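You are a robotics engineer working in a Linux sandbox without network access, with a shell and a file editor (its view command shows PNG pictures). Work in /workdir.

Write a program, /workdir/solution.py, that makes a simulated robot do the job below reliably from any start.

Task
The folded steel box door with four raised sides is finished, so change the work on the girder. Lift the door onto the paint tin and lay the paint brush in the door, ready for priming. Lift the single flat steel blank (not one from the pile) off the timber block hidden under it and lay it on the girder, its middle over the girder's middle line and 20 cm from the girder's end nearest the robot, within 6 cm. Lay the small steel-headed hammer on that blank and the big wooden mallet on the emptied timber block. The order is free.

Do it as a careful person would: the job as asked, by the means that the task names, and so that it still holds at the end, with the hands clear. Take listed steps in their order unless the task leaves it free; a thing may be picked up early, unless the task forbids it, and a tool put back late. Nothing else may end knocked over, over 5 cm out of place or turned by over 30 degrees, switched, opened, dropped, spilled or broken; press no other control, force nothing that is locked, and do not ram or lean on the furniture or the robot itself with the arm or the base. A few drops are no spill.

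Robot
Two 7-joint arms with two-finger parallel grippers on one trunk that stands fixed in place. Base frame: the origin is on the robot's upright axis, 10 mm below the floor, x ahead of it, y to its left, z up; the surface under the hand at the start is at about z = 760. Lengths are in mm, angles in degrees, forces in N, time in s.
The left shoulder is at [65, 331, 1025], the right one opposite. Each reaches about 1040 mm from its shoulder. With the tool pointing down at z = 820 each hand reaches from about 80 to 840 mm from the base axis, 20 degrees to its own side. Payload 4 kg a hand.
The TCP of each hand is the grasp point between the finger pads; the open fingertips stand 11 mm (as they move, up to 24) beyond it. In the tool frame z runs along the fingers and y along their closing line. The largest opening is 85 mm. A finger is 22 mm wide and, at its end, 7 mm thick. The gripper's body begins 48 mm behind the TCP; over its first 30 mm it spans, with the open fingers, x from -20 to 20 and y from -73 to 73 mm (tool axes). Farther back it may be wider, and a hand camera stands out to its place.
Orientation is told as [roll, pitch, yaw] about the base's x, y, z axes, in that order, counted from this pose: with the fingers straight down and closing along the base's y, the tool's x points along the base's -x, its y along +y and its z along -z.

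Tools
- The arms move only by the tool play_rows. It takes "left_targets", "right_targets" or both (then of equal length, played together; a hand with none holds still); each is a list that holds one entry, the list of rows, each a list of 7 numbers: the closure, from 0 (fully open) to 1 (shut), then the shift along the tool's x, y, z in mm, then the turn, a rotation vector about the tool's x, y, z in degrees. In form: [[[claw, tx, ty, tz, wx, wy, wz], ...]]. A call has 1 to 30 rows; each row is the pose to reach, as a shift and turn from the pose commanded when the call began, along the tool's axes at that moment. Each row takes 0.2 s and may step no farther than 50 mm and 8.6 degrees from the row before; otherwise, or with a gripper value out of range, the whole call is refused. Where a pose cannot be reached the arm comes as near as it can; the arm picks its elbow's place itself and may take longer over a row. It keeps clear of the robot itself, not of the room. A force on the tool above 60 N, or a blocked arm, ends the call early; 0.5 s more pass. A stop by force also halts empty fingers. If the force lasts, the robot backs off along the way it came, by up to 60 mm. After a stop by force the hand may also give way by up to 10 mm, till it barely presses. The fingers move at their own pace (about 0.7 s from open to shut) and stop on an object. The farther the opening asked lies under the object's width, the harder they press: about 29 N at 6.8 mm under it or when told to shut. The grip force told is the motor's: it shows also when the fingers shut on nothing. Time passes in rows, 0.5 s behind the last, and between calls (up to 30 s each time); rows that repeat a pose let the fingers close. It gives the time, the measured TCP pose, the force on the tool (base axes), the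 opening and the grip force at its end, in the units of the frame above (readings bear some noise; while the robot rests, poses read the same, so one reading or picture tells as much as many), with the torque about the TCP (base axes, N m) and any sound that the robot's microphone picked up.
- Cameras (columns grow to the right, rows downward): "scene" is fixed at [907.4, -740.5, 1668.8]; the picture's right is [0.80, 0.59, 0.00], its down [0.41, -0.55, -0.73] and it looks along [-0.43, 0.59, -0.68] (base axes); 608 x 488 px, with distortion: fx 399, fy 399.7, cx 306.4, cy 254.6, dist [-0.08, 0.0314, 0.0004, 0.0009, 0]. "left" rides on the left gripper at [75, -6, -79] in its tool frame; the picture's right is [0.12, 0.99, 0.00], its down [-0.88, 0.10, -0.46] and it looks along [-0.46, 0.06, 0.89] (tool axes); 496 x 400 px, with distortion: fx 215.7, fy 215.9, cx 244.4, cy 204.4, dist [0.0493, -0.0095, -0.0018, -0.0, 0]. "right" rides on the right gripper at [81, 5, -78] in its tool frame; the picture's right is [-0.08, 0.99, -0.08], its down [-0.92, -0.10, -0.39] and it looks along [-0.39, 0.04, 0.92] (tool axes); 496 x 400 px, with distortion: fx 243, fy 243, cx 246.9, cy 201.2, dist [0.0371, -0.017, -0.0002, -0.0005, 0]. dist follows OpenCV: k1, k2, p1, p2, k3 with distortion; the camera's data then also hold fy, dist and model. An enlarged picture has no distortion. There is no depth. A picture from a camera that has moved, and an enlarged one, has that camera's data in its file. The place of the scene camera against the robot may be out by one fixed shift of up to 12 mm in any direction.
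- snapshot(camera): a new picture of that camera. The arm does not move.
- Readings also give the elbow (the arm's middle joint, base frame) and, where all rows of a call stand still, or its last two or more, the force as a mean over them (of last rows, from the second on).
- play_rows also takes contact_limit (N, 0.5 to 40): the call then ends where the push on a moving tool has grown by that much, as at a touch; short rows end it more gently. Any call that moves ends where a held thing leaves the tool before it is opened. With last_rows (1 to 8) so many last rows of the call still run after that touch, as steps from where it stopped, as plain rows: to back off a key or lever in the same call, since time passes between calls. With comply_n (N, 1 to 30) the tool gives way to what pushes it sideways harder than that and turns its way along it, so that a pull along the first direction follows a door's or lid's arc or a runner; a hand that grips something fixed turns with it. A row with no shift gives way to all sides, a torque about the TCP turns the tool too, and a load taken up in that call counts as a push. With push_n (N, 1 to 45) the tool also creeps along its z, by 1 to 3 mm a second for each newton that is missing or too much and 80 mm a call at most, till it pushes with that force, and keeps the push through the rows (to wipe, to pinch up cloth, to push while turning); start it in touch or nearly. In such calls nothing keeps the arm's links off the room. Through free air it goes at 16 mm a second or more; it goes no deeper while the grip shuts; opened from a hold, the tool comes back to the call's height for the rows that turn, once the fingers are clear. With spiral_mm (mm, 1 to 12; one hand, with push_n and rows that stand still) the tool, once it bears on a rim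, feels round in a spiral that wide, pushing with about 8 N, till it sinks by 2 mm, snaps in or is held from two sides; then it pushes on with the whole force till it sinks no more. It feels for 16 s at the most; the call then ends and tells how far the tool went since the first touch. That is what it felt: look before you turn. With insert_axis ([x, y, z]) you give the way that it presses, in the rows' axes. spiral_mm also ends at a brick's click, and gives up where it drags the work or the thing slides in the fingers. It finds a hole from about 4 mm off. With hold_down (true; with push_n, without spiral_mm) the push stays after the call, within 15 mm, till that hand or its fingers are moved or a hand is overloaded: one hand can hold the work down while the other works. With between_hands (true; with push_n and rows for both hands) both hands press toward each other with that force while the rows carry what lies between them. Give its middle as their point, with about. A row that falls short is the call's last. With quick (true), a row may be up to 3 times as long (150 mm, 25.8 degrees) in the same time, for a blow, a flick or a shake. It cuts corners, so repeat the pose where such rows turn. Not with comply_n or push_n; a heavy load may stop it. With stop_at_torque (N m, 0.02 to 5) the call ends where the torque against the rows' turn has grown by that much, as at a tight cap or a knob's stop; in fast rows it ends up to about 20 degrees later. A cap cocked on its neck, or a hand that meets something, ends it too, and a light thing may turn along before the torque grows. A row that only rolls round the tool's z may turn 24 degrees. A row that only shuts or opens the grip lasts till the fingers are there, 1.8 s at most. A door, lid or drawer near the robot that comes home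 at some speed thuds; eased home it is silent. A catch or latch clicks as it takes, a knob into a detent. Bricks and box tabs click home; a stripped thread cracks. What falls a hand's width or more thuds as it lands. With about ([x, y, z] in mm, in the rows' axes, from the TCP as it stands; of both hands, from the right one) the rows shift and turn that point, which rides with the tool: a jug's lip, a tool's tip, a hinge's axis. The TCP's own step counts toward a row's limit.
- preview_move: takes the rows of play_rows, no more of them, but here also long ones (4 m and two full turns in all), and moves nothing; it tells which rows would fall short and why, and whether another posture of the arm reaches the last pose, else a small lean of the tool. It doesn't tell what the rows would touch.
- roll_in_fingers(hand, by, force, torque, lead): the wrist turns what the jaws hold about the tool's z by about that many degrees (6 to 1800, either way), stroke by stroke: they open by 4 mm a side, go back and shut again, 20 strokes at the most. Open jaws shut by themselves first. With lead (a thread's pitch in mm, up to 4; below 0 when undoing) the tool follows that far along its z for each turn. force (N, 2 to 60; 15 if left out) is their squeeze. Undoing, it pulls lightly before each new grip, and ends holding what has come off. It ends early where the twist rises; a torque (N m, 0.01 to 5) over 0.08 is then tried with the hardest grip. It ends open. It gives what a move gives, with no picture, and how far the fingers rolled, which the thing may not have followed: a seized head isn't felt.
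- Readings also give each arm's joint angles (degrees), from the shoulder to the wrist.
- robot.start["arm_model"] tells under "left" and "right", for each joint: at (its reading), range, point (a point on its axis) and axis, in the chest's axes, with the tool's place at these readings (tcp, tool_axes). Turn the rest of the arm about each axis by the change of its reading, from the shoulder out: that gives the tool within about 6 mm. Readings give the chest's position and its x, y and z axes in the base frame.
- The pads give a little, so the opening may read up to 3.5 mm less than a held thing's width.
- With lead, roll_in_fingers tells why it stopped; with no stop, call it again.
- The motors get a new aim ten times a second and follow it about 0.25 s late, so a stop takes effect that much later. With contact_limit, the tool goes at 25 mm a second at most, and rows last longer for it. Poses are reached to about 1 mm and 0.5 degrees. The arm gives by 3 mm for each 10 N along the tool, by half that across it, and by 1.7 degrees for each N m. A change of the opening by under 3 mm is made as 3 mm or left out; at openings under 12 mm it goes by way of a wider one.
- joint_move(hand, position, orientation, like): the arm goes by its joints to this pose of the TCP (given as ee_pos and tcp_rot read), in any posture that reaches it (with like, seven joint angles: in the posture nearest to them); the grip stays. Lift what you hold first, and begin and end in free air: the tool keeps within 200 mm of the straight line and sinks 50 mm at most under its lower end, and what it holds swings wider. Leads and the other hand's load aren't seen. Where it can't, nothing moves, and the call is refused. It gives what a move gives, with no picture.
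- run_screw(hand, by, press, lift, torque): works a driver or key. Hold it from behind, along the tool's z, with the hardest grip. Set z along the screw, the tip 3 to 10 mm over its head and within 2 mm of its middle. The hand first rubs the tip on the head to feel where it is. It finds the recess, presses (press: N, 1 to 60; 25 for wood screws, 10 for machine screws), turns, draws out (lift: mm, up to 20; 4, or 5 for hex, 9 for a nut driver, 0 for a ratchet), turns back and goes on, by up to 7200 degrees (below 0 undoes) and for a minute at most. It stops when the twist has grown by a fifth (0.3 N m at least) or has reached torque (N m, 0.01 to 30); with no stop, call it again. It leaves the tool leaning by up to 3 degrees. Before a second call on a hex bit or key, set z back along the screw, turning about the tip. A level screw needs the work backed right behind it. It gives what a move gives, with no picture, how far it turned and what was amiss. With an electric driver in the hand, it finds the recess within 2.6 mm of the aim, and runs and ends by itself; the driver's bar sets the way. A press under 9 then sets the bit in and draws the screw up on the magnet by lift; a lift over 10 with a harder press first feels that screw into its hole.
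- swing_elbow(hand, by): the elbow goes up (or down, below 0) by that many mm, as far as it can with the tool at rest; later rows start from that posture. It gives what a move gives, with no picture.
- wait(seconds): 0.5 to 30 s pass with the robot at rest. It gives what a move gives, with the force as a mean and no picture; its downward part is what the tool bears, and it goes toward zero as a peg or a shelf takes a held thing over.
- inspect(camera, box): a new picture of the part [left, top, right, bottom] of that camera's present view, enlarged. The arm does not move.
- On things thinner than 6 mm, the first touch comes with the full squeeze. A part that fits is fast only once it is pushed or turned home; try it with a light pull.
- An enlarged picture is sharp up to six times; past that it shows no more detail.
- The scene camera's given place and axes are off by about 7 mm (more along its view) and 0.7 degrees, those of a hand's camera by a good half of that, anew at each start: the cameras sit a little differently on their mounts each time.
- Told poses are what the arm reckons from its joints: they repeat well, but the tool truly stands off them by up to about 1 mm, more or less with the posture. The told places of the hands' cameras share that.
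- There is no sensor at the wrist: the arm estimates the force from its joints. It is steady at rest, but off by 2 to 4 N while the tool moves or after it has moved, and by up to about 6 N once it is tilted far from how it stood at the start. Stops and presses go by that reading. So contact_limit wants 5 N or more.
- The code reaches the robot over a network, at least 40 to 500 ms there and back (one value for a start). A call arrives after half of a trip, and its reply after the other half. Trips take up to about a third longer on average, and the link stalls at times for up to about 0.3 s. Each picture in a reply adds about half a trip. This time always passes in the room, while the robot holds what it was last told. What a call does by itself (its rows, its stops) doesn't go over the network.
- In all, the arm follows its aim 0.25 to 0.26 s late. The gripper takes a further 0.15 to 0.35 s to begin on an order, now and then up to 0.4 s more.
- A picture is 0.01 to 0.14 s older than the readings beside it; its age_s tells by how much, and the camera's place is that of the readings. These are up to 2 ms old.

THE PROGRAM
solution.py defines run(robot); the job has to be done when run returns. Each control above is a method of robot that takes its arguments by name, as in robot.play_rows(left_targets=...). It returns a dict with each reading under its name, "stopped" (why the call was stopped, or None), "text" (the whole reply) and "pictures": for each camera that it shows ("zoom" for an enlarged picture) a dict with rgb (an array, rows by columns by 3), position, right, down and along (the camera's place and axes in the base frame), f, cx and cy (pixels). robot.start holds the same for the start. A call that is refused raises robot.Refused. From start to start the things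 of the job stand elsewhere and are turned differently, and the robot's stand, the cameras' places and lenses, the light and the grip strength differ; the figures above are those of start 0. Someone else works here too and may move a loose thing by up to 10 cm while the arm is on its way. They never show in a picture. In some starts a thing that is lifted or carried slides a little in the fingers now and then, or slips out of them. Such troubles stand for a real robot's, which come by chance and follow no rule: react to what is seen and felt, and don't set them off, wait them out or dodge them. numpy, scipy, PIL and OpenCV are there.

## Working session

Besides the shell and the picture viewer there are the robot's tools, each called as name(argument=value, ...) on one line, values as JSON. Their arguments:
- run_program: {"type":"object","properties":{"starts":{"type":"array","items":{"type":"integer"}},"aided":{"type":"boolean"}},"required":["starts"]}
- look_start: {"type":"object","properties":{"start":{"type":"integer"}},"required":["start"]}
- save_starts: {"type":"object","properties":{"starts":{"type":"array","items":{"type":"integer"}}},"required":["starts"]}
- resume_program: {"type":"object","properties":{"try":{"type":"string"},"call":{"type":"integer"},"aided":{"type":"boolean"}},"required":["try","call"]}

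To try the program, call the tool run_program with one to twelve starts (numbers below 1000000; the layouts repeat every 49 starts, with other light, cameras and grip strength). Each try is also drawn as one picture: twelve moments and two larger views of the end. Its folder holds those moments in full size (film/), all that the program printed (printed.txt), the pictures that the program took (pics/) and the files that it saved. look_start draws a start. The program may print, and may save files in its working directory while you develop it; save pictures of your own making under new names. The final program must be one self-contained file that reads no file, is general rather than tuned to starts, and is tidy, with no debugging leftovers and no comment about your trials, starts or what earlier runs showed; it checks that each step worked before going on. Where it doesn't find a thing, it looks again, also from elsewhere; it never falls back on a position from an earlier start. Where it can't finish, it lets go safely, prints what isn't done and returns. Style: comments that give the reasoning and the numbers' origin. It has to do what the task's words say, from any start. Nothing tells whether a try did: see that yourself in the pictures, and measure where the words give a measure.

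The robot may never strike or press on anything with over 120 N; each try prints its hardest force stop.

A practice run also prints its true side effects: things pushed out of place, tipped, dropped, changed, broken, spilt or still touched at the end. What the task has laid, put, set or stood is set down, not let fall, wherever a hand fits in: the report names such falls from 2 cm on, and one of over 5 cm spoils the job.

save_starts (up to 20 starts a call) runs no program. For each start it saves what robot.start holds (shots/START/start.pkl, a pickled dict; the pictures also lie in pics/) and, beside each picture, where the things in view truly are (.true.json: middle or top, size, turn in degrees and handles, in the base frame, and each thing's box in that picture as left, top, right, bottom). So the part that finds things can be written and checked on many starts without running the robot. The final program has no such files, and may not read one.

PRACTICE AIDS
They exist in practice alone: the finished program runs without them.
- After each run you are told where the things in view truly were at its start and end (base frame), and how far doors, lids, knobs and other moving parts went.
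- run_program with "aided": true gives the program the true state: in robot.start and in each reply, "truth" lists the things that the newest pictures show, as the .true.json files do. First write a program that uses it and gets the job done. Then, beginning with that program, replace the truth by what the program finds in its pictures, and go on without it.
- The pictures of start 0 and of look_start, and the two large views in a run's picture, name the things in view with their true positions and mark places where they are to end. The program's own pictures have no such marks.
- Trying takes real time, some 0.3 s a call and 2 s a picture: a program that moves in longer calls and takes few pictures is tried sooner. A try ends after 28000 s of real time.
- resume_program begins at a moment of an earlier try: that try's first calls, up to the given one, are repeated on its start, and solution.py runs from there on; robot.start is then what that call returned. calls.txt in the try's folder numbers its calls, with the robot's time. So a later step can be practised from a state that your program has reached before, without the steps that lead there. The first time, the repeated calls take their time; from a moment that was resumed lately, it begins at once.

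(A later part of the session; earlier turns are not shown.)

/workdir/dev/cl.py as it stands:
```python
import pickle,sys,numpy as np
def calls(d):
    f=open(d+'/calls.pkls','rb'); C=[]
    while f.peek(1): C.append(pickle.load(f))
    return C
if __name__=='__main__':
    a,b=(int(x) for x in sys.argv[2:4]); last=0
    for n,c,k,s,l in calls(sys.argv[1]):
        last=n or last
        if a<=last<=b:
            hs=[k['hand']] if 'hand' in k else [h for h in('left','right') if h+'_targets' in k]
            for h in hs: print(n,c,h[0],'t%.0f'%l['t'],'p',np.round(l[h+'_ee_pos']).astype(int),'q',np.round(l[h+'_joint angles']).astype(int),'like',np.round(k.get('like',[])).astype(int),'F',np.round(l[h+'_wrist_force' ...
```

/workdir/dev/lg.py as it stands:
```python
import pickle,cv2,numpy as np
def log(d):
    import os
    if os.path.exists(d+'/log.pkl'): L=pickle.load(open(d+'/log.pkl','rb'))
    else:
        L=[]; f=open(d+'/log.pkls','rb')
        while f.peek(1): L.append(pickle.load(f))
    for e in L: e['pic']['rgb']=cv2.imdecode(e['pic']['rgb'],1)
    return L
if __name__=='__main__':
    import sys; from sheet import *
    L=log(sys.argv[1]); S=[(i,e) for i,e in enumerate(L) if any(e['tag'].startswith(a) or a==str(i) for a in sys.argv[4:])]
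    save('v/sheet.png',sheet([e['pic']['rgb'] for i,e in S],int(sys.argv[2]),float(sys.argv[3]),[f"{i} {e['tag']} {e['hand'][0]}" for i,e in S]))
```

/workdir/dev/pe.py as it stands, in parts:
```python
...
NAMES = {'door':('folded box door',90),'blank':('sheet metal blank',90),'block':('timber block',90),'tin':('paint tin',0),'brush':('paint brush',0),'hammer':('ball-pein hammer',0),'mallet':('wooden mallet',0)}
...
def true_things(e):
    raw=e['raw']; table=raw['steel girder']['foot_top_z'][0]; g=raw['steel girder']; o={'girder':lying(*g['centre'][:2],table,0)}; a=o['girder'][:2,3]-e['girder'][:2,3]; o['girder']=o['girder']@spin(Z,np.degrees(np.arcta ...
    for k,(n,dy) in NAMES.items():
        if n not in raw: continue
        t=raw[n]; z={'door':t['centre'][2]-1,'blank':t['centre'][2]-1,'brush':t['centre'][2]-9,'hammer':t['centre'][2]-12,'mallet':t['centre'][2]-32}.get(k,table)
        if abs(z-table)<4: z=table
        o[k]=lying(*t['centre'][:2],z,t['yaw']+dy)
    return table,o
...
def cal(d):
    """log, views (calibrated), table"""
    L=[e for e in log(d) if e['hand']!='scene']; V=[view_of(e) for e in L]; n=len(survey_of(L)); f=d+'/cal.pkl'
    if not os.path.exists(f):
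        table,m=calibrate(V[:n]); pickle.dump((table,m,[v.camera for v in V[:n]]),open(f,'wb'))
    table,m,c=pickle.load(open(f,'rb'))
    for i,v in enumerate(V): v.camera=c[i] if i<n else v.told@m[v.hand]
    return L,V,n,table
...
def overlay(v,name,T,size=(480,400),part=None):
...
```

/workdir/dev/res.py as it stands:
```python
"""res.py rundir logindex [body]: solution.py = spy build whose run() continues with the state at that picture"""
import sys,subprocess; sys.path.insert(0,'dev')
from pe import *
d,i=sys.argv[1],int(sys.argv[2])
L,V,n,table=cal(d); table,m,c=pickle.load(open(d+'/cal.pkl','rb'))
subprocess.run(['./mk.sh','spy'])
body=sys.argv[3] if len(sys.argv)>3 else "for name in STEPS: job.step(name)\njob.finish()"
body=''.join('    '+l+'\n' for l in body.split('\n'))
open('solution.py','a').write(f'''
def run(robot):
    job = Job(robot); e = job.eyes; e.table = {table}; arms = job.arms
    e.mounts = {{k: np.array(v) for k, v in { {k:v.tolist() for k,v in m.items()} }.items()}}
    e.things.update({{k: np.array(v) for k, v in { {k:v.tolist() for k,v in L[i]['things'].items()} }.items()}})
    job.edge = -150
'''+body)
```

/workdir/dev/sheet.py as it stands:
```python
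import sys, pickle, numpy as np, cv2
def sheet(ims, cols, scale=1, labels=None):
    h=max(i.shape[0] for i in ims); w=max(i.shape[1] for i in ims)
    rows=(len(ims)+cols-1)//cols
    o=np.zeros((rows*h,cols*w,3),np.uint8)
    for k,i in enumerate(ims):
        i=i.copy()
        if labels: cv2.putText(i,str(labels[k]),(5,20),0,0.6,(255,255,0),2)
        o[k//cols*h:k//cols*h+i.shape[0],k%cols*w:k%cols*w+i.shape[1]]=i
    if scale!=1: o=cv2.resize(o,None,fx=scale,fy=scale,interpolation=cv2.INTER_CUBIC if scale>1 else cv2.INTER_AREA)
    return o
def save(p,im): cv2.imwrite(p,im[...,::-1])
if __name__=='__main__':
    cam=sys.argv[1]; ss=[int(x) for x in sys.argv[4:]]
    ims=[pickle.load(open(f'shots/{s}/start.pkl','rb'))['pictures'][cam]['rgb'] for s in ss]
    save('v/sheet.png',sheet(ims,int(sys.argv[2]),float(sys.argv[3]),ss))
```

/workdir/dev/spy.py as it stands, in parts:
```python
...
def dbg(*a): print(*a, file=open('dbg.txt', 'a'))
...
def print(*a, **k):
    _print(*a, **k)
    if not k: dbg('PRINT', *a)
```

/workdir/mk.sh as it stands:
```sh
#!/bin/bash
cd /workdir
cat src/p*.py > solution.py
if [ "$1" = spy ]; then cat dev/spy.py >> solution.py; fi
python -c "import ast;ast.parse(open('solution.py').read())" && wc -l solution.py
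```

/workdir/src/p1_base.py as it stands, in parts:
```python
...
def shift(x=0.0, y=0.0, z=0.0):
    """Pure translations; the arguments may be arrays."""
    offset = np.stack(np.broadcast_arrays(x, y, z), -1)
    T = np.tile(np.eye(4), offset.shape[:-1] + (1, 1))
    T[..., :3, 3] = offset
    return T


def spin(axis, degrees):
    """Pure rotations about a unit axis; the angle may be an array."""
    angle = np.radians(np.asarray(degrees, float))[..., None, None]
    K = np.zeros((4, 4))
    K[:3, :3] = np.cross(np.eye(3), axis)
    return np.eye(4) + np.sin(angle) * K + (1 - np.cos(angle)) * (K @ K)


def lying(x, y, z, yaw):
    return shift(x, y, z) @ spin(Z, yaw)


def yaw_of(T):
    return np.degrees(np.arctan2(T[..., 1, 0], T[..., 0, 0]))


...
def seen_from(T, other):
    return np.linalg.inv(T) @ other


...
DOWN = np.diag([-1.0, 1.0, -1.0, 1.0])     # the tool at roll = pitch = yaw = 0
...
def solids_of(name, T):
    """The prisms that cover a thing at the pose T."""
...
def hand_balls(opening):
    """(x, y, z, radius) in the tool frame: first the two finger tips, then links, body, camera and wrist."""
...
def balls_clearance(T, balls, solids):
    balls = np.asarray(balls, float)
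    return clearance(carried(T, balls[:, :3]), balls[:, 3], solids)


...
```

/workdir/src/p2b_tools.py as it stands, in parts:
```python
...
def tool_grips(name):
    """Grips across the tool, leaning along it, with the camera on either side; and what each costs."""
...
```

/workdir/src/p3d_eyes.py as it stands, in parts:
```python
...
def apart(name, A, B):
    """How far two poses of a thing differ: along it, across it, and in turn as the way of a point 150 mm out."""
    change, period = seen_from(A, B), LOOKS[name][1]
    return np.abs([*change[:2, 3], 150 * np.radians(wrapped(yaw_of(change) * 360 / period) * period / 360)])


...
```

```bash
cd /workdir && export OMP_NUM_THREADS=1 && cat > dev/u2.py <<'E'
import sys; sys.path.insert(0,'dev')
from pe import *
from cl import calls
ims=[];labs=[]
for s,idx,cs in ((101,(48,52),(199,218)),(103,(91,),(482,499)),(109,(42,),(181,196)),(92,(48,),(209,))):
    d=f'runs/018_start{s}'; L,V,n,table=cal(d)
    for i in idx:
        T=L[i]['things']['mallet']; ims.append(overlay(V[i],'mallet',T)); labs.append(f'{s} {i}')
    for n_,c,k,st,l in calls(d):
        if n_ in cs:
            P=shift(*l['left_ee_pos']); P[:3,:3]=Rotation.from_euler('xyz',l['left_tcp_rot'],degrees=True).as_matrix(); P=P@DOWN
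            G=seen_from(true_things(L[idx[0]])[1]['mallet'],P); print(s,n_,G[:3,3],'z',G[:3,2].round(2).tolist(),'x',G[:3,0].round(2).tolist(),l['left_wrist_force'],st)
save('v/sheet.png',sheet(ims,3,1,labs))
g,c=tool_grips('mallet')
for G,k in sorted(zip(g,c),key=lambda p:p[1])[:12]: print(G[:3,3],G[:3,2].round(2).tolist(),G[:3,0].round(2).tolist(),round(k,1),balls_clearance(G,hand_balls(70),solids_of('mallet',shift())[:1]).round(1))
E
python dev/u2.py
```

```text
101 199 [56.8 -0.5 43.1] z [0.7, -0.0, -0.71] x [-0.71, 0.0, -0.7] [0.0, -0.1, -1.6] stopped in row 6 (left hand): the force on the tool changed by as much as was asked; the commanded pose now lies on the row's line, as far along as the tool got
101 218 [55.7 -0.1 39.9] z [0.71, -0.0, -0.71] x [0.71, -0.0, 0.71] [0.7, 1.4, 0.0] None
103 482 [55.7 -0.9 42.4] z [0.7, -0.01, -0.71] x [-0.71, 0.0, -0.7] [1.8, -0.6, 1.0] stopped in row 6 (left hand): the force on the tool changed by as much as was asked; the commanded pose now lies on the row's line, as far along as the tool got
103 499 [58.  -1.3 39.4] z [0.56, -0.0, -0.83] x [0.83, -0.0, 0.56] [1.7, -1.7, 1.0] None
109 181 [55.8  0.6 42. ] z [0.7, 0.01, -0.71] x [-0.71, -0.0, -0.7] [0.2, -1.2, 0.5] stopped in row 6 (left hand): the force on the tool changed by as much as was asked; the commanded pose now lies on the row's line, as far along as the tool got
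109 196 [56.6 -0.4 39.3] z [0.55, -0.01, -0.83] x [-0.83, -0.0, -0.55] [-0.1, 1.2, 1.7] None
92 209 [57.5  0.  40.2] z [0.69, -0.01, -0.72] x [-0.72, 0.0, -0.69] [-2.0, 1.3, 5.4] None
[59.  0. 39.] [0.71, 0.0, -0.71] [-0.71, -0.0, -0.71] 3.9 4.2
[60.  0. 39.] [0.56, 0.0, -0.83] [-0.83, -0.0, -0.56] 4.5 4.9
[60.8  0.  39. ] [0.38, 0.0, -0.92] [-0.92, -0.0, -0.38] 5.0 6.0
[61.4  0.  39. ] [0.2, 0.0, -0.98] [-0.98, -0.0, -0.2] 5.6 7.5
[59.  0. 39.] [0.71, 0.0, -0.71] [0.71, 0.0, 0.71] 5.8 4.2
[62.  0. 39.] [0.0, 0.0, -1.0] [-1.0, -0.0, 0.0] 6.1 1.0
[60.  0. 39.] [0.56, 0.0, -0.83] [0.83, 0.0, 0.56] 6.4 4.9
[60.8  0.  39. ] [0.38, 0.0, -0.92] [0.92, 0.0, 0.38] 7.0 6.0
[61.4  0.  39. ] [0.2, 0.0, -0.98] [0.98, 0.0, 0.2] 7.5 7.5
[62.  0. 39.] [0.0, 0.0, -1.0] [1.0, 0.0, 0.0] 8.1 1.0
[59.  0. 39.] [0.71, -0.17, -0.69] [-0.71, -0.17, -0.69] 10.9 4.2
[59.  0. 39.] [0.71, 0.17, -0.69] [-0.71, 0.17, -0.69] 10.9 4.2
```

View /workdir/v/sheet.png

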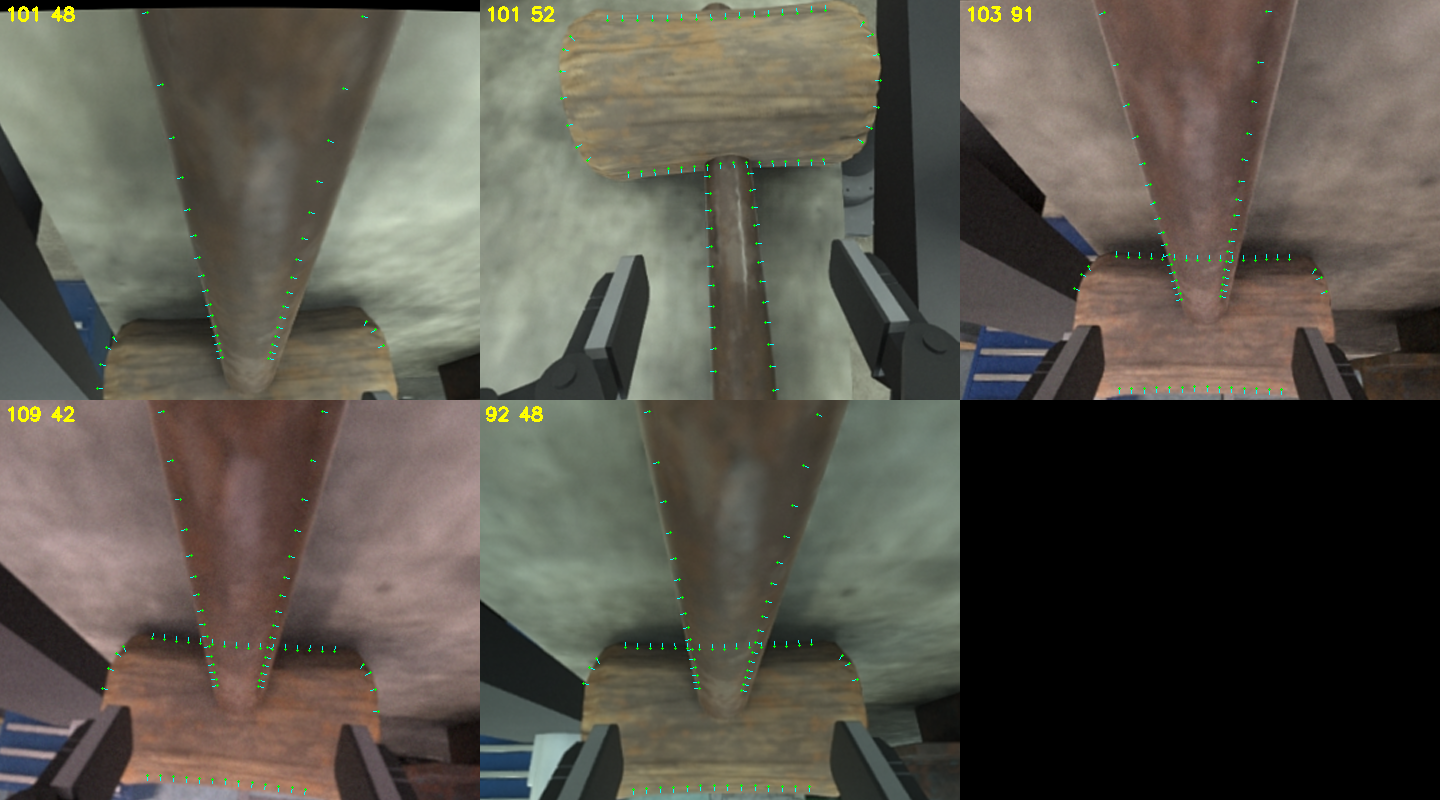

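```bash
cd /workdir && export OMP_NUM_THREADS=1 && cat > dev/u3.py <<'E'
import sys,re,glob; sys.path.insert(0,'dev')
from pe import *
import collections
R=collections.defaultdict(list)
for d in sorted(sum((glob.glob(f'runs/{a}*') for a in sys.argv[1:]),[])):
    try: L=log(d)
    except Exception as e: continue
    for l in open(d+'/dbg.txt'):
        r=re.match(r'  (confirm|support) (\w+) #(\d+) fit (\S+) share (\S+) in_sight (\S+) \[(.*)\]',l)
        if r:
            e=L[int(r[3])-1]; k=r[2]
            if not e['raw']: continue
            t=e['raw'][NAMES[k][0]]; T=lying(*t['centre'],t['yaw']+NAMES[k][1])
            off=apart(k,T,e['things'][k]).max()
            R[r[1],k,off>10].append((float(r[6]),float(r[5]),int((np.array(r[7].split(),float)*[.6,1,.6]).max())))
for k in sorted(R): print(k,' '.join('%.2f/%.2f/%d'%v for v in sorted(R[k])[:(14 if not k[2] else 30)]),'n',len(R[k]),'low share',sum(v[1]<.3 for v in R[k]),'maxoff',max(v[2] for v in R[k] if v[1]>=.3 or k[1]=='block'))
E
python dev/u3.py 013 014 015 016 017 018; cat src/p3c_match.py | sed -n 95,187p
```

```text
('confirm', 'blank', np.False_) 0.69/0.59/2 0.79/0.40/1 0.80/0.40/1 0.81/0.88/0 0.82/0.69/0 0.83/0.72/0 0.85/0.48/0 0.85/0.66/0 0.86/0.49/2 0.86/0.51/1 0.86/0.53/0 0.86/0.65/2 0.87/0.50/2 0.88/0.72/1 n 37 low share 0 maxoff 4
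('confirm', 'brush', np.False_) 0.78/1.00/1 0.78/1.00/2 0.79/0.87/1 0.81/1.00/0 0.83/1.00/0 0.85/1.00/1 0.87/0.77/0 0.87/0.88/0 0.87/0.93/0 0.88/1.00/0 0.89/0.88/2 0.89/1.00/0 0.89/1.00/0 0.90/1.00/1 n 39 low share 0 maxoff 2
('confirm', 'brush', np.True_) 0.11/0.89/11 n 1 low share 0 maxoff 11
('confirm', 'door', np.False_) 0.89/0.66/0 0.90/0.49/1 0.90/0.68/2 0.91/0.50/1 0.91/0.52/1 0.91/0.58/1 0.91/0.63/0 0.92/0.49/0 0.92/0.49/0 0.92/0.62/0 0.93/0.43/1 0.93/0.43/1 0.93/0.43/1 0.93/0.49/1 n 34 low share 0 maxoff 2
('confirm', 'door', np.True_) 0.12/0.60/8 n 1 low share 0 maxoff 8
('confirm', 'hammer', np.False_) 0.38/0.64/1 0.67/0.55/1 0.71/0.79/9 0.73/0.80/3 0.73/0.86/0 0.75/0.55/3 0.76/0.92/0 0.77/0.58/0 0.78/0.88/0 0.79/0.87/0 0.81/1.00/1 0.82/1.00/0 0.83/0.79/1 0.84/0.82/0 n 36 low share 1 maxoff 9
('confirm', 'mallet', np.False_) 0.24/0.30/2 0.37/0.52/1 0.41/0.54/1 0.43/0.55/2 0.44/0.52/2 0.52/0.50/3 0.55/0.54/0 0.56/0.55/1 0.57/0.54/2 0.57/0.55/1 0.58/0.38/1 0.59/0.50/0 0.60/0.39/1 0.60/0.59/0 n 32 low share 1 maxoff 4
('support', 'blank', np.False_) 0.00/0.00/0 0.00/0.00/0 0.85/0.46/1 0.89/0.33/1 0.93/0.56/1 0.94/0.47/0 0.94/0.49/0 0.95/0.50/0 0.95/0.54/2 0.96/0.57/0 0.97/0.56/1 0.98/0.58/0 0.98/0.60/0 0.98/0.63/1 n 15 low share 3 maxoff 2
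('support', 'block', np.False_) 0.00/0.00/0 0.00/0.00/0 0.00/0.00/0 0.00/0.00/0 0.00/0.00/0 0.00/0.00/0 0.00/0.00/0 0.00/0.00/0 0.00/0.00/0 0.00/0.00/0 0.00/0.01/0 0.01/0.10/1 0.05/0.22/7 0.06/0.08/3 n 15 low share 15 maxoff 7
('support', 'door', np.False_) 0.86/0.38/0 0.91/0.36/0 0.91/0.38/0 0.91/0.39/0 0.93/0.27/1 0.93/0.40/1 0.94/0.21/4 0.94/0.38/1 0.96/0.30/1 0.97/0.10/1 0.99/0.13/1 0.99/0.29/1 1.00/0.11/0 1.00/0.18/1 n 16 low share 8 maxoff 1
    x, y = outward.T
    return np.c_[x * x - y * y, 2 * x * y, x, y, x, y] * np.repeat(shade, 2, -1)


def likely_poses(name, views, masks, area, support, count):
    """The poses on this support at which the thing's outline best fits the views, all laid out at its height."""
    (height, period), edges = LOOKS[name], EDGES[name]
    chart = chart_of(area, support + height, 4.0)
    field, seen = 0, 0.5
    for view, mask in zip(views, masks):
        image, mask = view.from_above(chart, mask)
        mask = cv2.erode(mask, np.ones((3, 3), np.uint8))[..., None]
        field, seen = field + edge_field(image)[..., :4] * mask, seen + mask
    outward = unit(np.cross(edges.tangent, Z))
    flat = (np.abs(edges.point[:, 2] - height) < 25)
    points, outward = (edges.point + edges.radius[:, None] * outward)[flat] / chart.step, outward[flat]
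    reach = int(np.linalg.norm(points[:, :2], axis=-1).max()) + 2
    field = np.pad(blurred((field / seen).astype(np.float32), 1.2), ((reach, reach), (reach, reach), (0, 0)))
    yaws = np.linspace(0, period, int(np.radians(period) * reach / 3.5) + 1, endpoint=False)     # 3.5 cells at the far end
    fits = []
    for turn in spin(Z, yaws):
        stencil = np.zeros((2 * reach + 1, 2 * reach + 1, 4), np.float32)
        column, row = (carried(turn, points)[:, :2].round().astype(int) + reach).T
        np.add.at(stencil, (row, column), expected_field(carried(turn, outward)[:, :2], edges.shade[flat])[:, :4])
        fits.append(cv2.matchTemplate(field, stencil, cv2.TM_CCORR))
    fits, poses = np.array(fits), []
    for _ in range(count):
        k, row, column = np.unravel_index(fits.argmax(), fits.shape)
        poses.append(lying(*(chart.corner[:2] + chart.step * np.array([column, row])), support, yaws[k]))
        alike = np.abs(wrapped((yaws - yaws[k]) * 360 / period)) < 25
        fits[alike, max(row - 5, 0):row + 6, max(column - 5, 0):column + 6] = -np.inf
    return poses


def edges_in(view, mask, edges, T):
    """Where the edges lie in this view, their outward directions there, and whether they show."""
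    point, tangent = carried(T, edges.point), edges.tangent @ T[:3, :3].T
    to_camera = unit(view.camera[:3, 3] - point)
    aside = np.cross(tangent, to_camera)
    point = point + edges.radius[:, None] * unit(aside)
    at = view.pixels(point)
    along = unit(view.pixels(point + tangent) - at)
    shows = (edges.faces @ T[:3, :3].T * to_camera[:, None]).sum(-1).max(-1) > 0.15
    shows &= (np.linalg.norm(aside, axis=-1) > 0.3) & (sampled(mask, at[None])[0] > 0)
    return at, np.c_[-along[:, 1], along[:, 0]], shows


def sampled(image, at):
    return cv2.remap(image, np.clip(at, -9, 9999).astype(np.float32), None, cv2.INTER_LINEAR)


# fit: how well the edges match, up to 1. share: how much of the outline is in sight. in_sight: how well that matches.
Sighting = namedtuple("Sighting", "fit share in_sight pose")
CHANCE = 0.25              # the fit of an outline laid anywhere on the table


def judged(name, views, masks, T):
    edges, total, count = EDGES[name], 0, 0
    for view, mask in zip(views, masks):
        at, outward, shows = edges_in(view, mask, edges, T)
        # The outlines are known to 1.5 mm, so the best within that is taken.
        slack = np.linspace(-1, 1, 5) * (0.4 + 1.5 * view.K[0, 0] / np.linalg.norm(view.camera[:3, 3] - T[:3, 3]))
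        across = sampled(view.edges, at[:, None] + slack[:, None] * outward[:, None])
        match = (across * expected_field(outward, edges.shade)[:, None]).sum(-1).max(-1)
        total, count = total + np.clip((match - 0.3) / 0.5, 0, 1) * shows, count + shows
    # Hidden edges count as matching by chance, with less weight than those in sight.
    match, weight = np.where(count, total / np.maximum(count, 1), CHANCE), np.where(count, 1, 0.4)
    parts = np.bincount(edges.part, match * weight) / np.bincount(edges.part, weight)
    return Sighting(parts.prod() ** (1 / len(parts)), np.mean(count > 0), match @ (count > 0) / max((count > 0).sum(), 1), T)


def fitted(name, views, masks, T):
    """Slide and turn the thing until its edges lie on those of the pictures, seeking them ever closer by."""
    edges = EDGES[name]
    for scope in (7, 5, 4, 3, 2, 2):      # mm
        normal, pull = np.diag([0.2, 0.2, 2.0]), np.zeros(3)
        for view, mask in zip(views, masks):
            at, outward, shows = edges_in(view, mask, edges, T)
            if not shows.any():
                continue
            scale = view.K[0, 0] / np.maximum((carried(T, edges.point) - view.camera[:3, 3]) @ view.camera[:3, 2], 50)
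            offsets = np.linspace(-2.5, 2.5, 31) * scope
            across = sampled(view.edges, at[:, None] + (scale[:, None] * offsets)[..., None] * outward[:, None])
            match = np.maximum((across * expected_field(outward, edges.shade)[:, None]).sum(-1), 0)
            match = match ** 2 * np.exp(-0.5 * (offsets / scope) ** 2)
            weight = shows * match.max(-1) / (match.max(-1) + 0.1)
            slopes = np.array([((edges_in(view, mask, edges, T @ step)[0] - at) * outward).sum(-1) / scale
                               for step in (shift(x=1), shift(y=1), spin(Z, 1))])
            normal += slopes * weight @ slopes.T
            pull += slopes * weight @ (match @ offsets / (match.sum(-1) + 1e-9))
        x, y, yaw = np.linalg.solve(normal, pull)
        T = T @ lying(x, y, 0, yaw)
    return judged(name, views, masks, T)Traceback (most recent call last):
  File "/workdir/dev/u3.py", line 16, in <module>
    for k in sorted(R): print(k,' '.join('%.2f/%.2f/%d'%v for v in sorted(R[k])[:(14 if not k[2] else 30)]),'n',len(R[k]),'low share',sum(v[1]<.3 for v in R[k]),'maxoff',max(v[2] for v in R[k] if v[1]>=.3 or k[1]=='block'))
                                                                                                                                                                          ~~~^^^^^^^^^^^^^^^^^^^^^^^^^^^^^^^^^^^^^^^^^^^^^^^^^
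ValueError: max() iterable argument is empty
```

```bash
cd /workdir && export OMP_NUM_THREADS=1 && cat > dev/u4.py <<'E'
import sys,re,glob; sys.path.insert(0,'dev')
from pe import *
for d in sorted(sum((glob.glob(f'runs/{a}*') for a in sys.argv[1:]),[])):
    try: L=log(d)
    except Exception as e: continue
    out=[];last=None
    for e in L:
        if not e['raw']: continue
        m=e['raw']['wooden mallet']; b=e['raw'].get('timber block')
        if b and e['tag'].startswith('find') and 900<m['centre'][2]<980:
            D=seen_from(lying(*b['centre'],b['yaw']+90),lying(*m['centre'],m['yaw'])@shift(123))
            if abs(yaw_of(D))>90: D=spin(Z,180)@D
            s='(%d %d y%d t%d)'%(D[0,3],D[1,3],round(yaw_of(D)),m['tilt'])
            if s!=last: out.append(s)
            last=s
    print(d[5:],*out)
E
python dev/u4.py 012 013 014 015 016 017 018; grep -n "" runs/018_start109/calls.txt | sed -n 196,210p | cut -c1-150
```

```text
012_start42
012_start58 (59 1 y0 t9)
012_start64 (58 0 y0 t9)
012_start73 (75 -1 y3 t8) (82 0 y5 t8) (97 0 y7 t7) (104 0 y8 t7) (109 -1 y8 t7) (110 -1 y8 t7)
016_start42 (54 -1 y0 t9)
016_start43
016_start59 (49 0 y0 t10)
016_start68 (49 0 y0 t10)
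016_start69 (50 1 y0 t10)
016_start86 (49 1 y0 t10)
017_start4
018_start100 (61 0 y-2 t9) (68 0 y-3 t9) (84 0 y-6 t8) (91 0 y-7 t7) (95 1 y-7 t7) (105 0 y-9 t7) (108 0 y-9 t7)
018_start101 (50 0 y-8 t9)
018_start103 (48 -1 y0 t10)
018_start104 (66 0 y3 t9) (71 0 y4 t8) (84 0 y6 t8) (92 0 y7 t7) (96 -1 y7 t7) (106 0 y9 t7) (108 0 y9 t7)
018_start105 (46 0 y0 t10)
018_start106 (47 0 y0 t10)
018_start109 (68 0 y4 t8) (77 0 y5 t8) (95 0 y8 t7) (104 0 y9 t7) (109 0 y9 t7)
018_start110 (48 0 y0 t10)
018_start92 (52 0 y1 t9)
018_start99 (47 -1 y-1 t10)
196:196 611.7 s play_rows
197:197 618.8 s play_rows
198:198 620.7 s play_rows
199:199 627.0 s play_rows
200:200 627.5 s snapshot
201:201 632.7 s play_rows
202:202 636.4 s play_rows
203:203 638.5 s play_rows
204:204 642.6 s play_rows
205:205 644.8 s play_rows
206:206 646.5 s play_rows
207:207 651.5 s joint_move
208:208 654.6 s joint_move
209:209 655.1 s snapshot
210:210 660.4 s joint_move
```

```bash
cd /workdir && export OMP_NUM_THREADS=1 && python dev/cl.py runs/018_start109 200 206 && python dev/res.py runs/018_start109 47 "def show(tag):
    r = robot.snapshot(camera='scene'); t = {x['name']: x for x in r['truth']}; m = t['wooden mallet']; dbg(tag, r['t'], {k: v for k, v in m.items() if k not in ('name','box')})
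    return t
t = show('held'); dbg(t.get('timber block'))
arms.set_opening(['left'], 70); show('open')
for i in range(3): robot.wait(seconds=2); show('wait')
robot.inspect(camera='left', box=[0,0,496,400])
arms.follow({'left': [arms.pose('left') @ shift(z=-55)]}, 6); show('out')
for i in range(3): robot.wait(seconds=5); show('wait')
r = robot.wait(seconds=5); dbg(list(r), r.get('truth'))"
```

```text
201 play_rows l t633 p [536 476 969] q [ -24   13    1  122  -59   16 -106] like [] F [ 0 -1 -2] w 26.2 
202 play_rows l t636 p [527 473 956] q [-28  13  -3 125 -66  14 -97] like [] F [ 0 -2 -3] w 26.2 stopped in row 14 (left hand): the force on the to
203 play_rows l t638 p [527 474 955] q [-27  14  -2 124 -64  14 -99] like [] F [-1 -1  0] w 70.3 
204 play_rows l t643 p [ 494  472 1000] q [ -22    4    6  126  -47   21 -115] like [] F [-1 -1  2] w 70.3 
205 play_rows l t645 p [ 495  473 1070] q [ -21   -1    8  116  -29   33 -135] like [] F [-2 -2  0] w 70.3 
206 play_rows l t646 p [ 494  472 1125] q [ -21   -4    7  108  -22   42 -143] like [] F [ 0 -1  0] w 70.3 
1767 solution.py
```

resume_program(try="018_start109", call=202, aided=true)

```text
start 109: the program crashed; ended at 637 s after 1 calls; force stops 0; side effects: mallet is still touched; picture: runs/019_start109/film.png
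truly, at the start (base frame, mm): folded box door middle [669.0, 104.0, 922.0], turned -86.0 degrees; paint tin middle [732.0, -347.0, 824.0], turned -165.0 degrees; paint brush middle [340.0, 37.0, 753.0], turned -61.0 degrees; sheet metal blank middle [543.0, 476.0, 922.0], turned -86.0 degrees; steel girder middle [1302.0, 152.0, 833.0], turned -86.0 degrees; ball-pein hammer middle [394.0, -349.0, 756.0], turned 46.0 degrees; wooden mallet middle [320.0, 369.0, 776.0], turned -86.0 degrees; timber block middle [543.0, 476.0, 833.0], turned -86.0 degrees; lock end flange of the seventh blank middle [352.0, 463.0, 922.0], turned to 0.0 degrees (shut 0.0, open 90.0); lock end hem of the seventh blank middle [322.0, 461.0, 922.0], turned to 0.0 degrees (shut 0.0, open 90.0); lock end hem of the folded box door middle [501.0, 93.0, 963.0], turned to 172.0 degrees (shut 0.0, open 90.0); right side hem of the seventh blank middle [556.0, 286.0, 922.0], turned to 0.0 degrees (shut 0.0, open 90.0); right side flange of the seventh blank middle [554.0, 315.0, 922.0], turned to 0.0 degrees (shut 0.0, open 90.0); lock end flange of the folded box door middle [500.0, 93.0, 945.0], turned to 90.0 degrees (shut 0.0, open 90.0); left side hem of the folded box door middle [659.0, 242.0, 963.0], turned to 172.0 degrees (shut 0.0, open 90.0); left side flange of the folded box door middle [659.0, 243.0, 945.0], turned to 90.0 degrees (shut 0.0, open 90.0)
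truly, at the end (base frame, mm): folded box door middle [733.0, -348.0, 903.0], turned -86.0 degrees; paint tin middle [732.0, -347.0, 824.0], turned -165.0 degrees; paint brush middle [733.0, -349.0, 912.0], turned -57.0 degrees; sheet metal blank middle [708.0, 115.0, 922.0], turned -112.0 degrees; steel girder middle [1302.0, 152.0, 833.0], turned -86.0 degrees; ball-pein hammer middle [631.0, 115.0, 934.0], turned -146.0 degrees; wooden mallet middle [470.0, 470.0, 944.0], turned 4.0 degrees; timber block middle [543.0, 476.0, 833.0], turned -86.0 degrees; lock end hem of the seventh blank middle [503.0, 196.0, 922.0], turned to -0.0 degrees (shut 0.0, open 90.0); lock end flange of the seventh blank middle [530.0, 185.0, 922.0], turned to -0.0 degrees (shut 0.0, open 90.0); left side hem of the seventh blank middle [778.0, 292.0, 922.0], turned to -0.0 degrees (shut 0.0, open 90.0); left side flange of the seventh blank middle [768.0, 265.0, 922.0], turned to 0.0 degrees (shut 0.0, open 90.0); lock end hem of the folded box door middle [565.0, -358.0, 944.0], turned to 172.0 degrees (shut 0.0, open 90.0); lock end flange of the folded box door middle [564.0, -358.0, 926.0], turned to 90.0 degrees (shut 0.0, open 90.0); lock end hem of the fifth blank middle [751.0, 747.0, 750.0], turned to 0.0 degrees (shut 0.0, open 90.0); lock end hem of the sixth blank middle [832.0, 671.0, 751.0], turned to 0.0 degrees (shut 0.0, open 90.0)
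truly, parts that move: lock end flange of the seventh blank turns from 0 (shut) to 90 (open) degrees: 0 at the start, 0 to 0 on the way, -0 at the end; lock end hem of the seventh blank turns from 0 (shut) to 90 (open) degrees: 0 at the start, 0 to 0 on the way, -0 at the end; lock end hem of the folded box door turns from 0 (shut) to 90 (open) degrees: 172 at the start, 172 to 172 on the way, 172 at the end; right side hem of the seventh blank turns from 0 (shut) to 90 (open) degrees: 0 at the start, 0 to 0 on the way, -0 at the end; right side flange of the seventh blank turns from 0 (shut) to 90 (open) degrees: 0 at the start, 0 to 0 on the way, 0 at the end; lock end flange of the folded box door turns from 0 (shut) to 90 (open) degrees: 90 at the start, 90 to 90 on the way, 90 at the end; left side hem of the folded box door turns from 0 (shut) to 90 (open) degrees: 172 at the start, 172 to 172.1 on the way, 172.1 at the end; left side flange of the folded box door turns from 0 (shut) to 90 (open) degrees: 90 at the start, 89.9 to 90 on the way, 89.9 at the end
Traceback (most recent call last):
  File "solution.py", line 1777, in run
    t = show('held'); dbg(t.get('timber block'))
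  File "solution.py", line 1775, in show
    r = robot.snapshot(camera='scene'); t = {x['name']: x for x in r['truth']}; m = t['wooden mallet']; dbg(tag, r['t'], {k: v for k, v in m.items() if k not in ('name','box')})
                                                                                                                 ~^^^^^
KeyError: 't'
```

```bash
cd /workdir && sed -i "s/dbg(tag, r\['t'\], /dbg(tag, /" solution.py
```

```text
(no output)
```

resume_program(try="018_start109", call=202, aided=true)

```text
start 109: the program ran to its end; ended at 681 s after 19 calls; force stops 0; side effects: none; picture: runs/020_start109/film.png
truly, at the start (base frame, mm): folded box door middle [669.0, 104.0, 922.0], turned -86.0 degrees; paint tin middle [732.0, -347.0, 824.0], turned -165.0 degrees; paint brush middle [340.0, 37.0, 753.0], turned -61.0 degrees; sheet metal blank middle [543.0, 476.0, 922.0], turned -86.0 degrees; steel girder middle [1302.0, 152.0, 833.0], turned -86.0 degrees; ball-pein hammer middle [394.0, -349.0, 756.0], turned 46.0 degrees; wooden mallet middle [320.0, 369.0, 776.0], turned -86.0 degrees; timber block middle [543.0, 476.0, 833.0], turned -86.0 degrees; lock end flange of the seventh blank middle [352.0, 463.0, 922.0], turned to 0.0 degrees (shut 0.0, open 90.0); lock end hem of the seventh blank middle [322.0, 461.0, 922.0], turned to 0.0 degrees (shut 0.0, open 90.0); lock end hem of the folded box door middle [501.0, 93.0, 963.0], turned to 172.0 degrees (shut 0.0, open 90.0); right side hem of the seventh blank middle [556.0, 286.0, 922.0], turned to 0.0 degrees (shut 0.0, open 90.0); right side flange of the seventh blank middle [554.0, 315.0, 922.0], turned to 0.0 degrees (shut 0.0, open 90.0); lock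 end flange of the folded box door middle [500.0, 93.0, 945.0], turned to 90.0 degrees (shut 0.0, open 90.0); left side hem of the folded box door middle [659.0, 242.0, 963.0], turned to 172.0 degrees (shut 0.0, open 90.0); left side flange of the folded box door middle [659.0, 243.0, 945.0], turned to 90.0 degrees (shut 0.0, open 90.0)
truly, at the end (base frame, mm): folded box door middle [733.0, -348.0, 903.0], turned -86.0 degrees; paint tin middle [732.0, -347.0, 824.0], turned -165.0 degrees; paint brush middle [733.0, -349.0, 912.0], turned -57.0 degrees; sheet metal blank middle [708.0, 115.0, 922.0], turned -112.0 degrees; steel girder middle [1302.0, 152.0, 833.0], turned -86.0 degrees; ball-pein hammer middle [631.0, 115.0, 934.0], turned -146.0 degrees; wooden mallet middle [470.0, 470.0, 944.0], turned 4.0 degrees; timber block middle [543.0, 476.0, 833.0], turned -86.0 degrees; lock end hem of the seventh blank middle [503.0, 196.0, 922.0], turned to -0.0 degrees (shut 0.0, open 90.0); lock end flange of the seventh blank middle [530.0, 185.0, 922.0], turned to -0.0 degrees (shut 0.0, open 90.0); left side hem of the seventh blank middle [778.0, 292.0, 922.0], turned to -0.0 degrees (shut 0.0, open 90.0); lock end hem of the folded box door middle [565.0, -358.0, 944.0], turned to 172.0 degrees (shut 0.0, open 90.0); left side flange of the seventh blank middle [768.0, 265.0, 922.0], turned to 0.0 degrees (shut 0.0, open 90.0); lock end flange of the folded box door middle [564.0, -358.0, 926.0], turned to 90.0 degrees (shut 0.0, open 90.0)
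truly, parts that move: lock end flange of the seventh blank turns from 0 (shut) to 90 (open) degrees: 0 at the start, 0 to 0 on the way, -0 at the end; lock end hem of the seventh blank turns from 0 (shut) to 90 (open) degrees: 0 at the start, 0 to 0 on the way, -0 at the end; lock end hem of the folded box door turns from 0 (shut) to 90 (open) degrees: 172 at the start, 172 to 172 on the way, 172 at the end; right side hem of the seventh blank turns from 0 (shut) to 90 (open) degrees: 0 at the start, 0 to 0 on the way, 0 at the end; right side flange of the seventh blank turns from 0 (shut) to 90 (open) degrees: 0 at the start, 0 to 0 on the way, 0 at the end; lock end flange of the folded box door turns from 0 (shut) to 90 (open) degrees: 90 at the start, 90 to 90 on the way, 90 at the end; left side hem of the folded box door turns from 0 (shut) to 90 (open) degrees: 172 at the start, 172 to 172 on the way, 172 at the end; left side flange of the folded box door turns from 0 (shut) to 90 (open) degrees: 90 at the start, 90 to 90 on the way, 90 at the end
```

```bash
cd /workdir && cut -c1-330 runs/020*/dbg.txt; ls runs/020*/pics
```

```text
held {'centre': [470.0, 470.0, 944.0], 'size': [360.0, 145.0, 84.0], 'yaw': 4.0, 'tilt': 9, 'foot_top_z': [874.0, 1015.0]}
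{'name': 'timber block', 'centre': [543.0, 476.0, 833.0], 'size': [120.0, 230.0, 177.0], 'yaw': -86.0, 'tilt': 0, 'foot_top_z': [745.0, 922.0]}
open {'centre': [470.0, 470.0, 944.0], 'size': [360.0, 145.0, 84.0], 'yaw': 4.0, 'tilt': 10, 'foot_top_z': [873.0, 1015.0]}
wait {'centre': [470.0, 470.0, 944.0], 'size': [360.0, 145.0, 84.0], 'yaw': 4.0, 'tilt': 10, 'foot_top_z': [873.0, 1015.0]}
wait {'centre': [470.0, 470.0, 944.0], 'size': [360.0, 145.0, 84.0], 'yaw': 4.0, 'tilt': 10, 'foot_top_z': [873.0, 1015.0]}
wait {'centre': [470.0, 470.0, 944.0], 'size': [360.0, 145.0, 84.0], 'yaw': 4.0, 'tilt': 10, 'foot_top_z': [873.0, 1015.0]}
out {'centre': [470.0, 470.0, 944.0], 'size': [360.0, 145.0, 84.0], 'yaw': 4.0, 'tilt': 10, 'foot_top_z': [873.0, 1015.0]}
wait {'centre': [470.0, 470.0, 944.0], 'size': [360.0, 145.0, 84.0], 'yaw': 4.0, 'tilt': 10, 'foot_top_z': [873.0, 1015.0]}
wait {'centre': [470.0, 470.0, 944.0], 'size': [360.0, 145.0, 84.0], 'yaw': 4.0, 'tilt': 10, 'foot_top_z': [873.0, 1015.0]}
wait {'centre': [470.0, 470.0, 944.0], 'size': [360.0, 145.0, 84.0], 'yaw': 4.0, 'tilt': 10, 'foot_top_z': [873.0, 1015.0]}
['stopped', 'text', 't', 'left_ee_pos', 'left_tcp_rot', 'left_wrist_force', 'left_mean force', 'left_ft_torque', 'left_grip_width', 'left_finger_force', 'left_joint angles', 'left_elbow', 'right_ee_pos', 'right_tcp_rot', 'right_wrist_force', 'right_mean force', 'right_ft_torque', 'right_grip_width', 'right_finger_force', 'right_
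245_scene.json
245_scene.png
247_scene.json
247_scene.png
249_scene.json
249_scene.png
251_scene.json
251_scene.png
253_scene.json
253_scene.png
254_zoom.json
254_zoom.png
256_scene.json
256_scene.png
258_scene.json
258_scene.png
260_scene.json
260_scene.png
262_scene.json
262_scene.png
```

```bash
cd /workdir && export OMP_NUM_THREADS=1 && python dev/res.py runs/018_start109 47 "def show(tag):
    r = robot.snapshot(camera='left'); t = {x['name']: x for x in r['truth']}; m = t['wooden mallet']; dbg(tag, m['centre'], m['yaw'], m['tilt'], m['foot_top_z'])
show('0')
for s in (0.5,0.5,0.5,0.5,2,5,10,10): 
    r = robot.wait(seconds=s); m = [x for x in r['truth'] if x['name'] == 'wooden mallet'][0]; dbg(r['t'], m['centre'], m['yaw'], m['tilt'], m['foot_top_z'], r['text'][-100:] if 'sound' in r['text'] else '')
show('end')"
```

```text
1767 solution.py
```

resume_program(try="018_start109", call=204, aided=true)

```text
start 109: the program ran to its end; ended at 681 s after 10 calls; force stops 0; side effects: none; picture: runs/021_start109/film.png
truly, at the start (base frame, mm): folded box door middle [669.0, 104.0, 922.0], turned -86.0 degrees; paint tin middle [732.0, -347.0, 824.0], turned -165.0 degrees; paint brush middle [340.0, 37.0, 753.0], turned -61.0 degrees; sheet metal blank middle [543.0, 476.0, 922.0], turned -86.0 degrees; steel girder middle [1302.0, 152.0, 833.0], turned -86.0 degrees; ball-pein hammer middle [394.0, -349.0, 756.0], turned 46.0 degrees; wooden mallet middle [320.0, 369.0, 776.0], turned -86.0 degrees; timber block middle [543.0, 476.0, 833.0], turned -86.0 degrees; lock end flange of the seventh blank middle [352.0, 463.0, 922.0], turned to 0.0 degrees (shut 0.0, open 90.0); lock end hem of the seventh blank middle [322.0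, 461.0, 922.0], turned to 0.0 degrees (shut 0.0, open 90.0); lock end hem of the folded box door middle [501.0, 93.0, 963.0], turned to 172.0 degrees (shut 0.0, open 90.0); right side hem of the seventh blank middle [556.0, 286.0, 922.0], turned to 0.0 degrees (shut 0.0, open 90.0); right side flange of the seventh blank middle [554.0, 315.0, 922.0], turned to 0.0 degrees (shut 0.0, open 90.0); lock end flange of the folded box door middle [500.0, 93.0, 945.0], turned to 90.0 degrees (shut 0.0, open 90.0); left side hem of the folded box door middle [659.0, 242.0, 963.0], turned to 172.0 degrees (shut 0.0, open 90.0); left side flange of the folded box door middle [659.0, 243.0, 945.0], turned to 90.0 degrees (shut 0.0, open 90.0)
truly, at the end (base frame, mm): folded box door middle [733.0, -348.0, 903.0], turned -86.0 degrees; paint tin middle [732.0, -347.0, 824.0], turned -165.0 degrees; paint brush middle [733.0, -349.0, 912.0], turned -57.0 degrees; sheet metal blank middle [708.0, 115.0, 922.0], turned -112.0 degrees; steel girder middle [1302.0, 152.0, 833.0], turned -86.0 degrees; ball-pein hammer middle [631.0, 115.0, 934.0], turned -146.0 degrees; wooden mallet middle [522.0, 457.0, 949.0], turned 12.0 degrees; timber block middle [543.0, 476.0, 833.0], turned -86.0 degrees; lock end hem of the seventh blank middle [503.0, 196.0, 922.0], turned to -0.0 degrees (shut 0.0, open 90.0); lock end flange of the seventh blank middle [530.0, 185.0, 922.0], turned to -0.0 degrees (shut 0.0, open 90.0); left side hem of the seventh blank middle [778.0, 292.0, 922.0], turned to -0.0 degrees (shut 0.0, open 90.0); lock end hem of the folded box door middle [565.0, -358.0, 944.0], turned to 172.0 degrees (shut 0.0, open 90.0); left side flange of the seventh blank middle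 [768.0, 265.0, 922.0], turned to 0.0 degrees (shut 0.0, open 90.0); lock end flange of the folded box door middle [564.0, -358.0, 926.0], turned to 90.0 degrees (shut 0.0, open 90.0)
truly, parts that move: lock end flange of the seventh blank turns from 0 (shut) to 90 (open) degrees: 0 at the start, 0 to 0 on the way, -0 at the end; lock end hem of the seventh blank turns from 0 (shut) to 90 (open) degrees: 0 at the start, 0 to 0 on the way, -0 at the end; lock end hem of the folded box door turns from 0 (shut) to 90 (open) degrees: 172 at the start, 172 to 172 on the way, 172 at the end; right side hem of the seventh blank turns from 0 (shut) to 90 (open) degrees: 0 at the start, 0 to 0 on the way, 0 at the end; right side flange of the seventh blank turns from 0 (shut) to 90 (open) degrees: 0 at the start, 0 to 0 on the way, 0 at the end; lock end flange of the folded box door turns from 0 (shut) to 90 (open) degrees: 90 at the start, 90 to 90 on the way, 90 at the end; left side hem of the folded box door turns from 0 (shut) to 90 (open) degrees: 172 at the start, 172 to 172 on the way, 172 at the end; left side flange of the folded box door turns from 0 (shut) to 90 (open) degrees: 90 at the start, 90 to 90 on the way, 90 at the end
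```

```bash
cd /workdir && cut -c1-330 runs/021*/dbg.txt
```

```text
0 [476.0, 468.0, 945.0] 5.0 9 [874.0, 1015.0]
644.7 [478.0, 467.0, 945.0] 5.0 9 [875.0, 1015.0] 
646.1 [480.0, 467.0, 945.0] 6.0 9 [875.0, 1015.0] 
647.5 [481.0, 466.0, 945.0] 6.0 9 [876.0, 1015.0] 
648.9 [483.0, 466.0, 945.0] 6.0 9 [876.0, 1015.0] 
651.9 [487.0, 465.0, 946.0] 7.0 9 [877.0, 1014.0] 
657.9 [494.0, 463.0, 947.0] 8.0 8 [879.0, 1014.0] 
668.9 [507.0, 460.0, 948.0] 10.0 8 [882.0, 1014.0] 
680.0 [521.0, 457.0, 949.0] 12.0 7 [885.0, 1013.0] 
end [521.0, 457.0, 949.0] 12.0 7 [885.0, 1013.0]
```

```bash
cd /workdir && export OMP_NUM_THREADS=1 && python dev/res.py runs/018_start109 47 "def pos(s):
    r = robot.wait(seconds=s); m = [x for x in r['truth'] if x['name'] == 'wooden mallet'][0]; return np.array(m['centre'][:2]), m['yaw'], m['tilt']
def watch(tag, pics):
    if pics: TAG[0] = tag; e.view('left')
    a = pos(0.5); b = pos(3)
    if pics: e.view('left')
    d = np.linalg.norm(a[0] - b[0]); dbg('W', tag, len(LOG), a, b, round(d)); return d > 1.5
robot.snapshot(camera='left')
P = arms.pose('left'); h = ['left']
def slow():
    robot.play_rows(left_targets=[[[1 - w / 85, 0, 0, 0, 0, 0, 0] for w in (20, 20, 20, 23.2, 23.2, 23.2, 26.4, 26.4, 26.4, 29.6, 29.6, 29.6)]])
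for i in range(24):
    arms.follow({'left': [shift(z=25) @ P]}, 10)
    arms.follow({'left': [shift(z=-18) @ P]}, 1.7, contact_limit=10)
    dbg('W down', (arms.pose('left') - P)[:3, 3], arms.readings['left_wrist_force'])
    if i % 2: slow()
    arms.set_opening(h, 70)
    moving = watch('slow' if i % 2 else 'fast', i < 4)
    while moving:
        watch('creep', True)
        arms.set_opening(h, 12); arms.set_opening(h, 70); moving = watch('steadied', False)
    p = pos(0.5)[0] - (470, 470)
    arms.follow({'left': [shift(*p) @ P]}, 5)
    arms.set_opening(h, 12)
arms.set_opening(h, 70)"
```

```text
1767 solution.py
```

resume_program(try="018_start109", call=202, aided=true)

```text
start 109: the program ran to its end; ended at 1409 s after 334 calls; force stops 0; side effects: none; picture: runs/022_start109/film.png
truly, at the start (base frame, mm): folded box door middle [669.0, 104.0, 922.0], turned -86.0 degrees; paint tin middle [732.0, -347.0, 824.0], turned -165.0 degrees; paint brush middle [340.0, 37.0, 753.0], turned -61.0 degrees; sheet metal blank middle [543.0, 476.0, 922.0], turned -86.0 degrees; steel girder middle [1302.0, 152.0, 833.0], turned -86.0 degrees; ball-pein hammer middle [394.0, -349.0, 756.0], turned 46.0 degrees; wooden mallet middle [320.0, 369.0, 776.0], turned -86.0 degrees; timber block middle [543.0, 476.0, 833.0], turned -86.0 degrees; lock end flange of the seventh blank middle [352.0, 463.0, 922.0], turned to 0.0 degrees (shut 0.0, open 90.0); lock end hem of the seventh blank middle [322.0, 461.0, 922.0], turned to 0.0 degrees (shut 0.0, open 90.0); lock end hem of the folded box door middle [501.0, 93.0, 963.0], turned to 172.0 degrees (shut 0.0, open 90.0); right side hem of the seventh blank middle [556.0, 286.0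, 922.0], turned to 0.0 degrees (shut 0.0, open 90.0); right side flange of the seventh blank middle [554.0, 315.0, 922.0], turned to 0.0 degrees (shut 0.0, open 90.0); lock end flange of the folded box door middle [500.0, 93.0, 945.0], turned to 90.0 degrees (shut 0.0, open 90.0); left side hem of the folded box door middle [659.0, 242.0, 963.0], turned to 172.0 degrees (shut 0.0, open 90.0); left side flange of the folded box door middle [659.0, 243.0, 945.0], turned to 90.0 degrees (shut 0.0, open 90.0)
truly, at the end (base frame, mm): folded box door middle [733.0, -348.0, 903.0], turned -86.0 degrees; paint tin middle [732.0, -347.0, 824.0], turned -165.0 degrees; paint brush middle [733.0, -349.0, 912.0], turned -57.0 degrees; sheet metal blank middle [708.0, 115.0, 922.0], turned -112.0 degrees; steel girder middle [1302.0, 152.0, 833.0], turned -86.0 degrees; ball-pein hammer middle [631.0, 115.0, 934.0], turned -146.0 degrees; wooden mallet middle [489.0, 471.0, 946.0], turned 4.0 degrees; timber block middle [543.0, 476.0, 833.0], turned -86.0 degrees; lock end hem of the seventh blank middle [503.0, 196.0, 922.0], turned to -0.0 degrees (shut 0.0, open 90.0); lock end flange of the seventh blank middle [530.0, 185.0, 922.0], turned to -0.0 degrees (shut 0.0, open 90.0); left side hem of the seventh blank middle [778.0, 292.0, 922.0], turned to -0.0 degrees (shut 0.0, open 90.0); left side flange of the seventh blank middle [768.0, 265.0, 922.0], turned to 0.0 degrees (shut 0.0, open 90.0); lock end hem of the folded box door middle [565.0, -358.0, 944.0], turned to 172.0 degrees (shut 0.0, open 90.0); lock end flange of the folded box door middle [564.0, -358.0, 926.0], turned to 90.0 degrees (shut 0.0, open 90.0); lock end hem of the fifth blank middle [751.0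, 747.0, 750.0], turned to 0.0 degrees (shut 0.0, open 90.0); lock end hem of the sixth blank middle [832.0, 671.0, 751.0], turned to 0.0 degrees (shut 0.0, open 90.0)
truly, parts that move: lock end flange of the seventh blank turns from 0 (shut) to 90 (open) degrees: 0 at the start, 0 to 0 on the way, -0 at the end; lock end hem of the seventh blank turns from 0 (shut) to 90 (open) degrees: 0 at the start, 0 to 0 on the way, -0 at the end; lock end hem of the folded box door turns from 0 (shut) to 90 (open) degrees: 172 at the start, 172 to 172 on the way, 172 at the end; right side hem of the seventh blank turns from 0 (shut) to 90 (open) degrees: 0 at the start, 0 to 0 on the way, 0 at the end; right side flange of the seventh blank turns from 0 (shut) to 90 (open) degrees: 0 at the start, 0 to 0 on the way, 0 at the end; lock end flange of the folded box door turns from 0 (shut) to 90 (open) degrees: 90 at the start, 90 to 90 on the way, 90 at the end; left side hem of the folded box door turns from 0 (shut) to 90 (open) degrees: 172 at the start, 172 to 172 on the way, 172 at the end; left side flange of the folded box door turns from 0 (shut) to 90 (open) degrees: 90 at the start, 90 to 90 on the way, 90 at the end
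```

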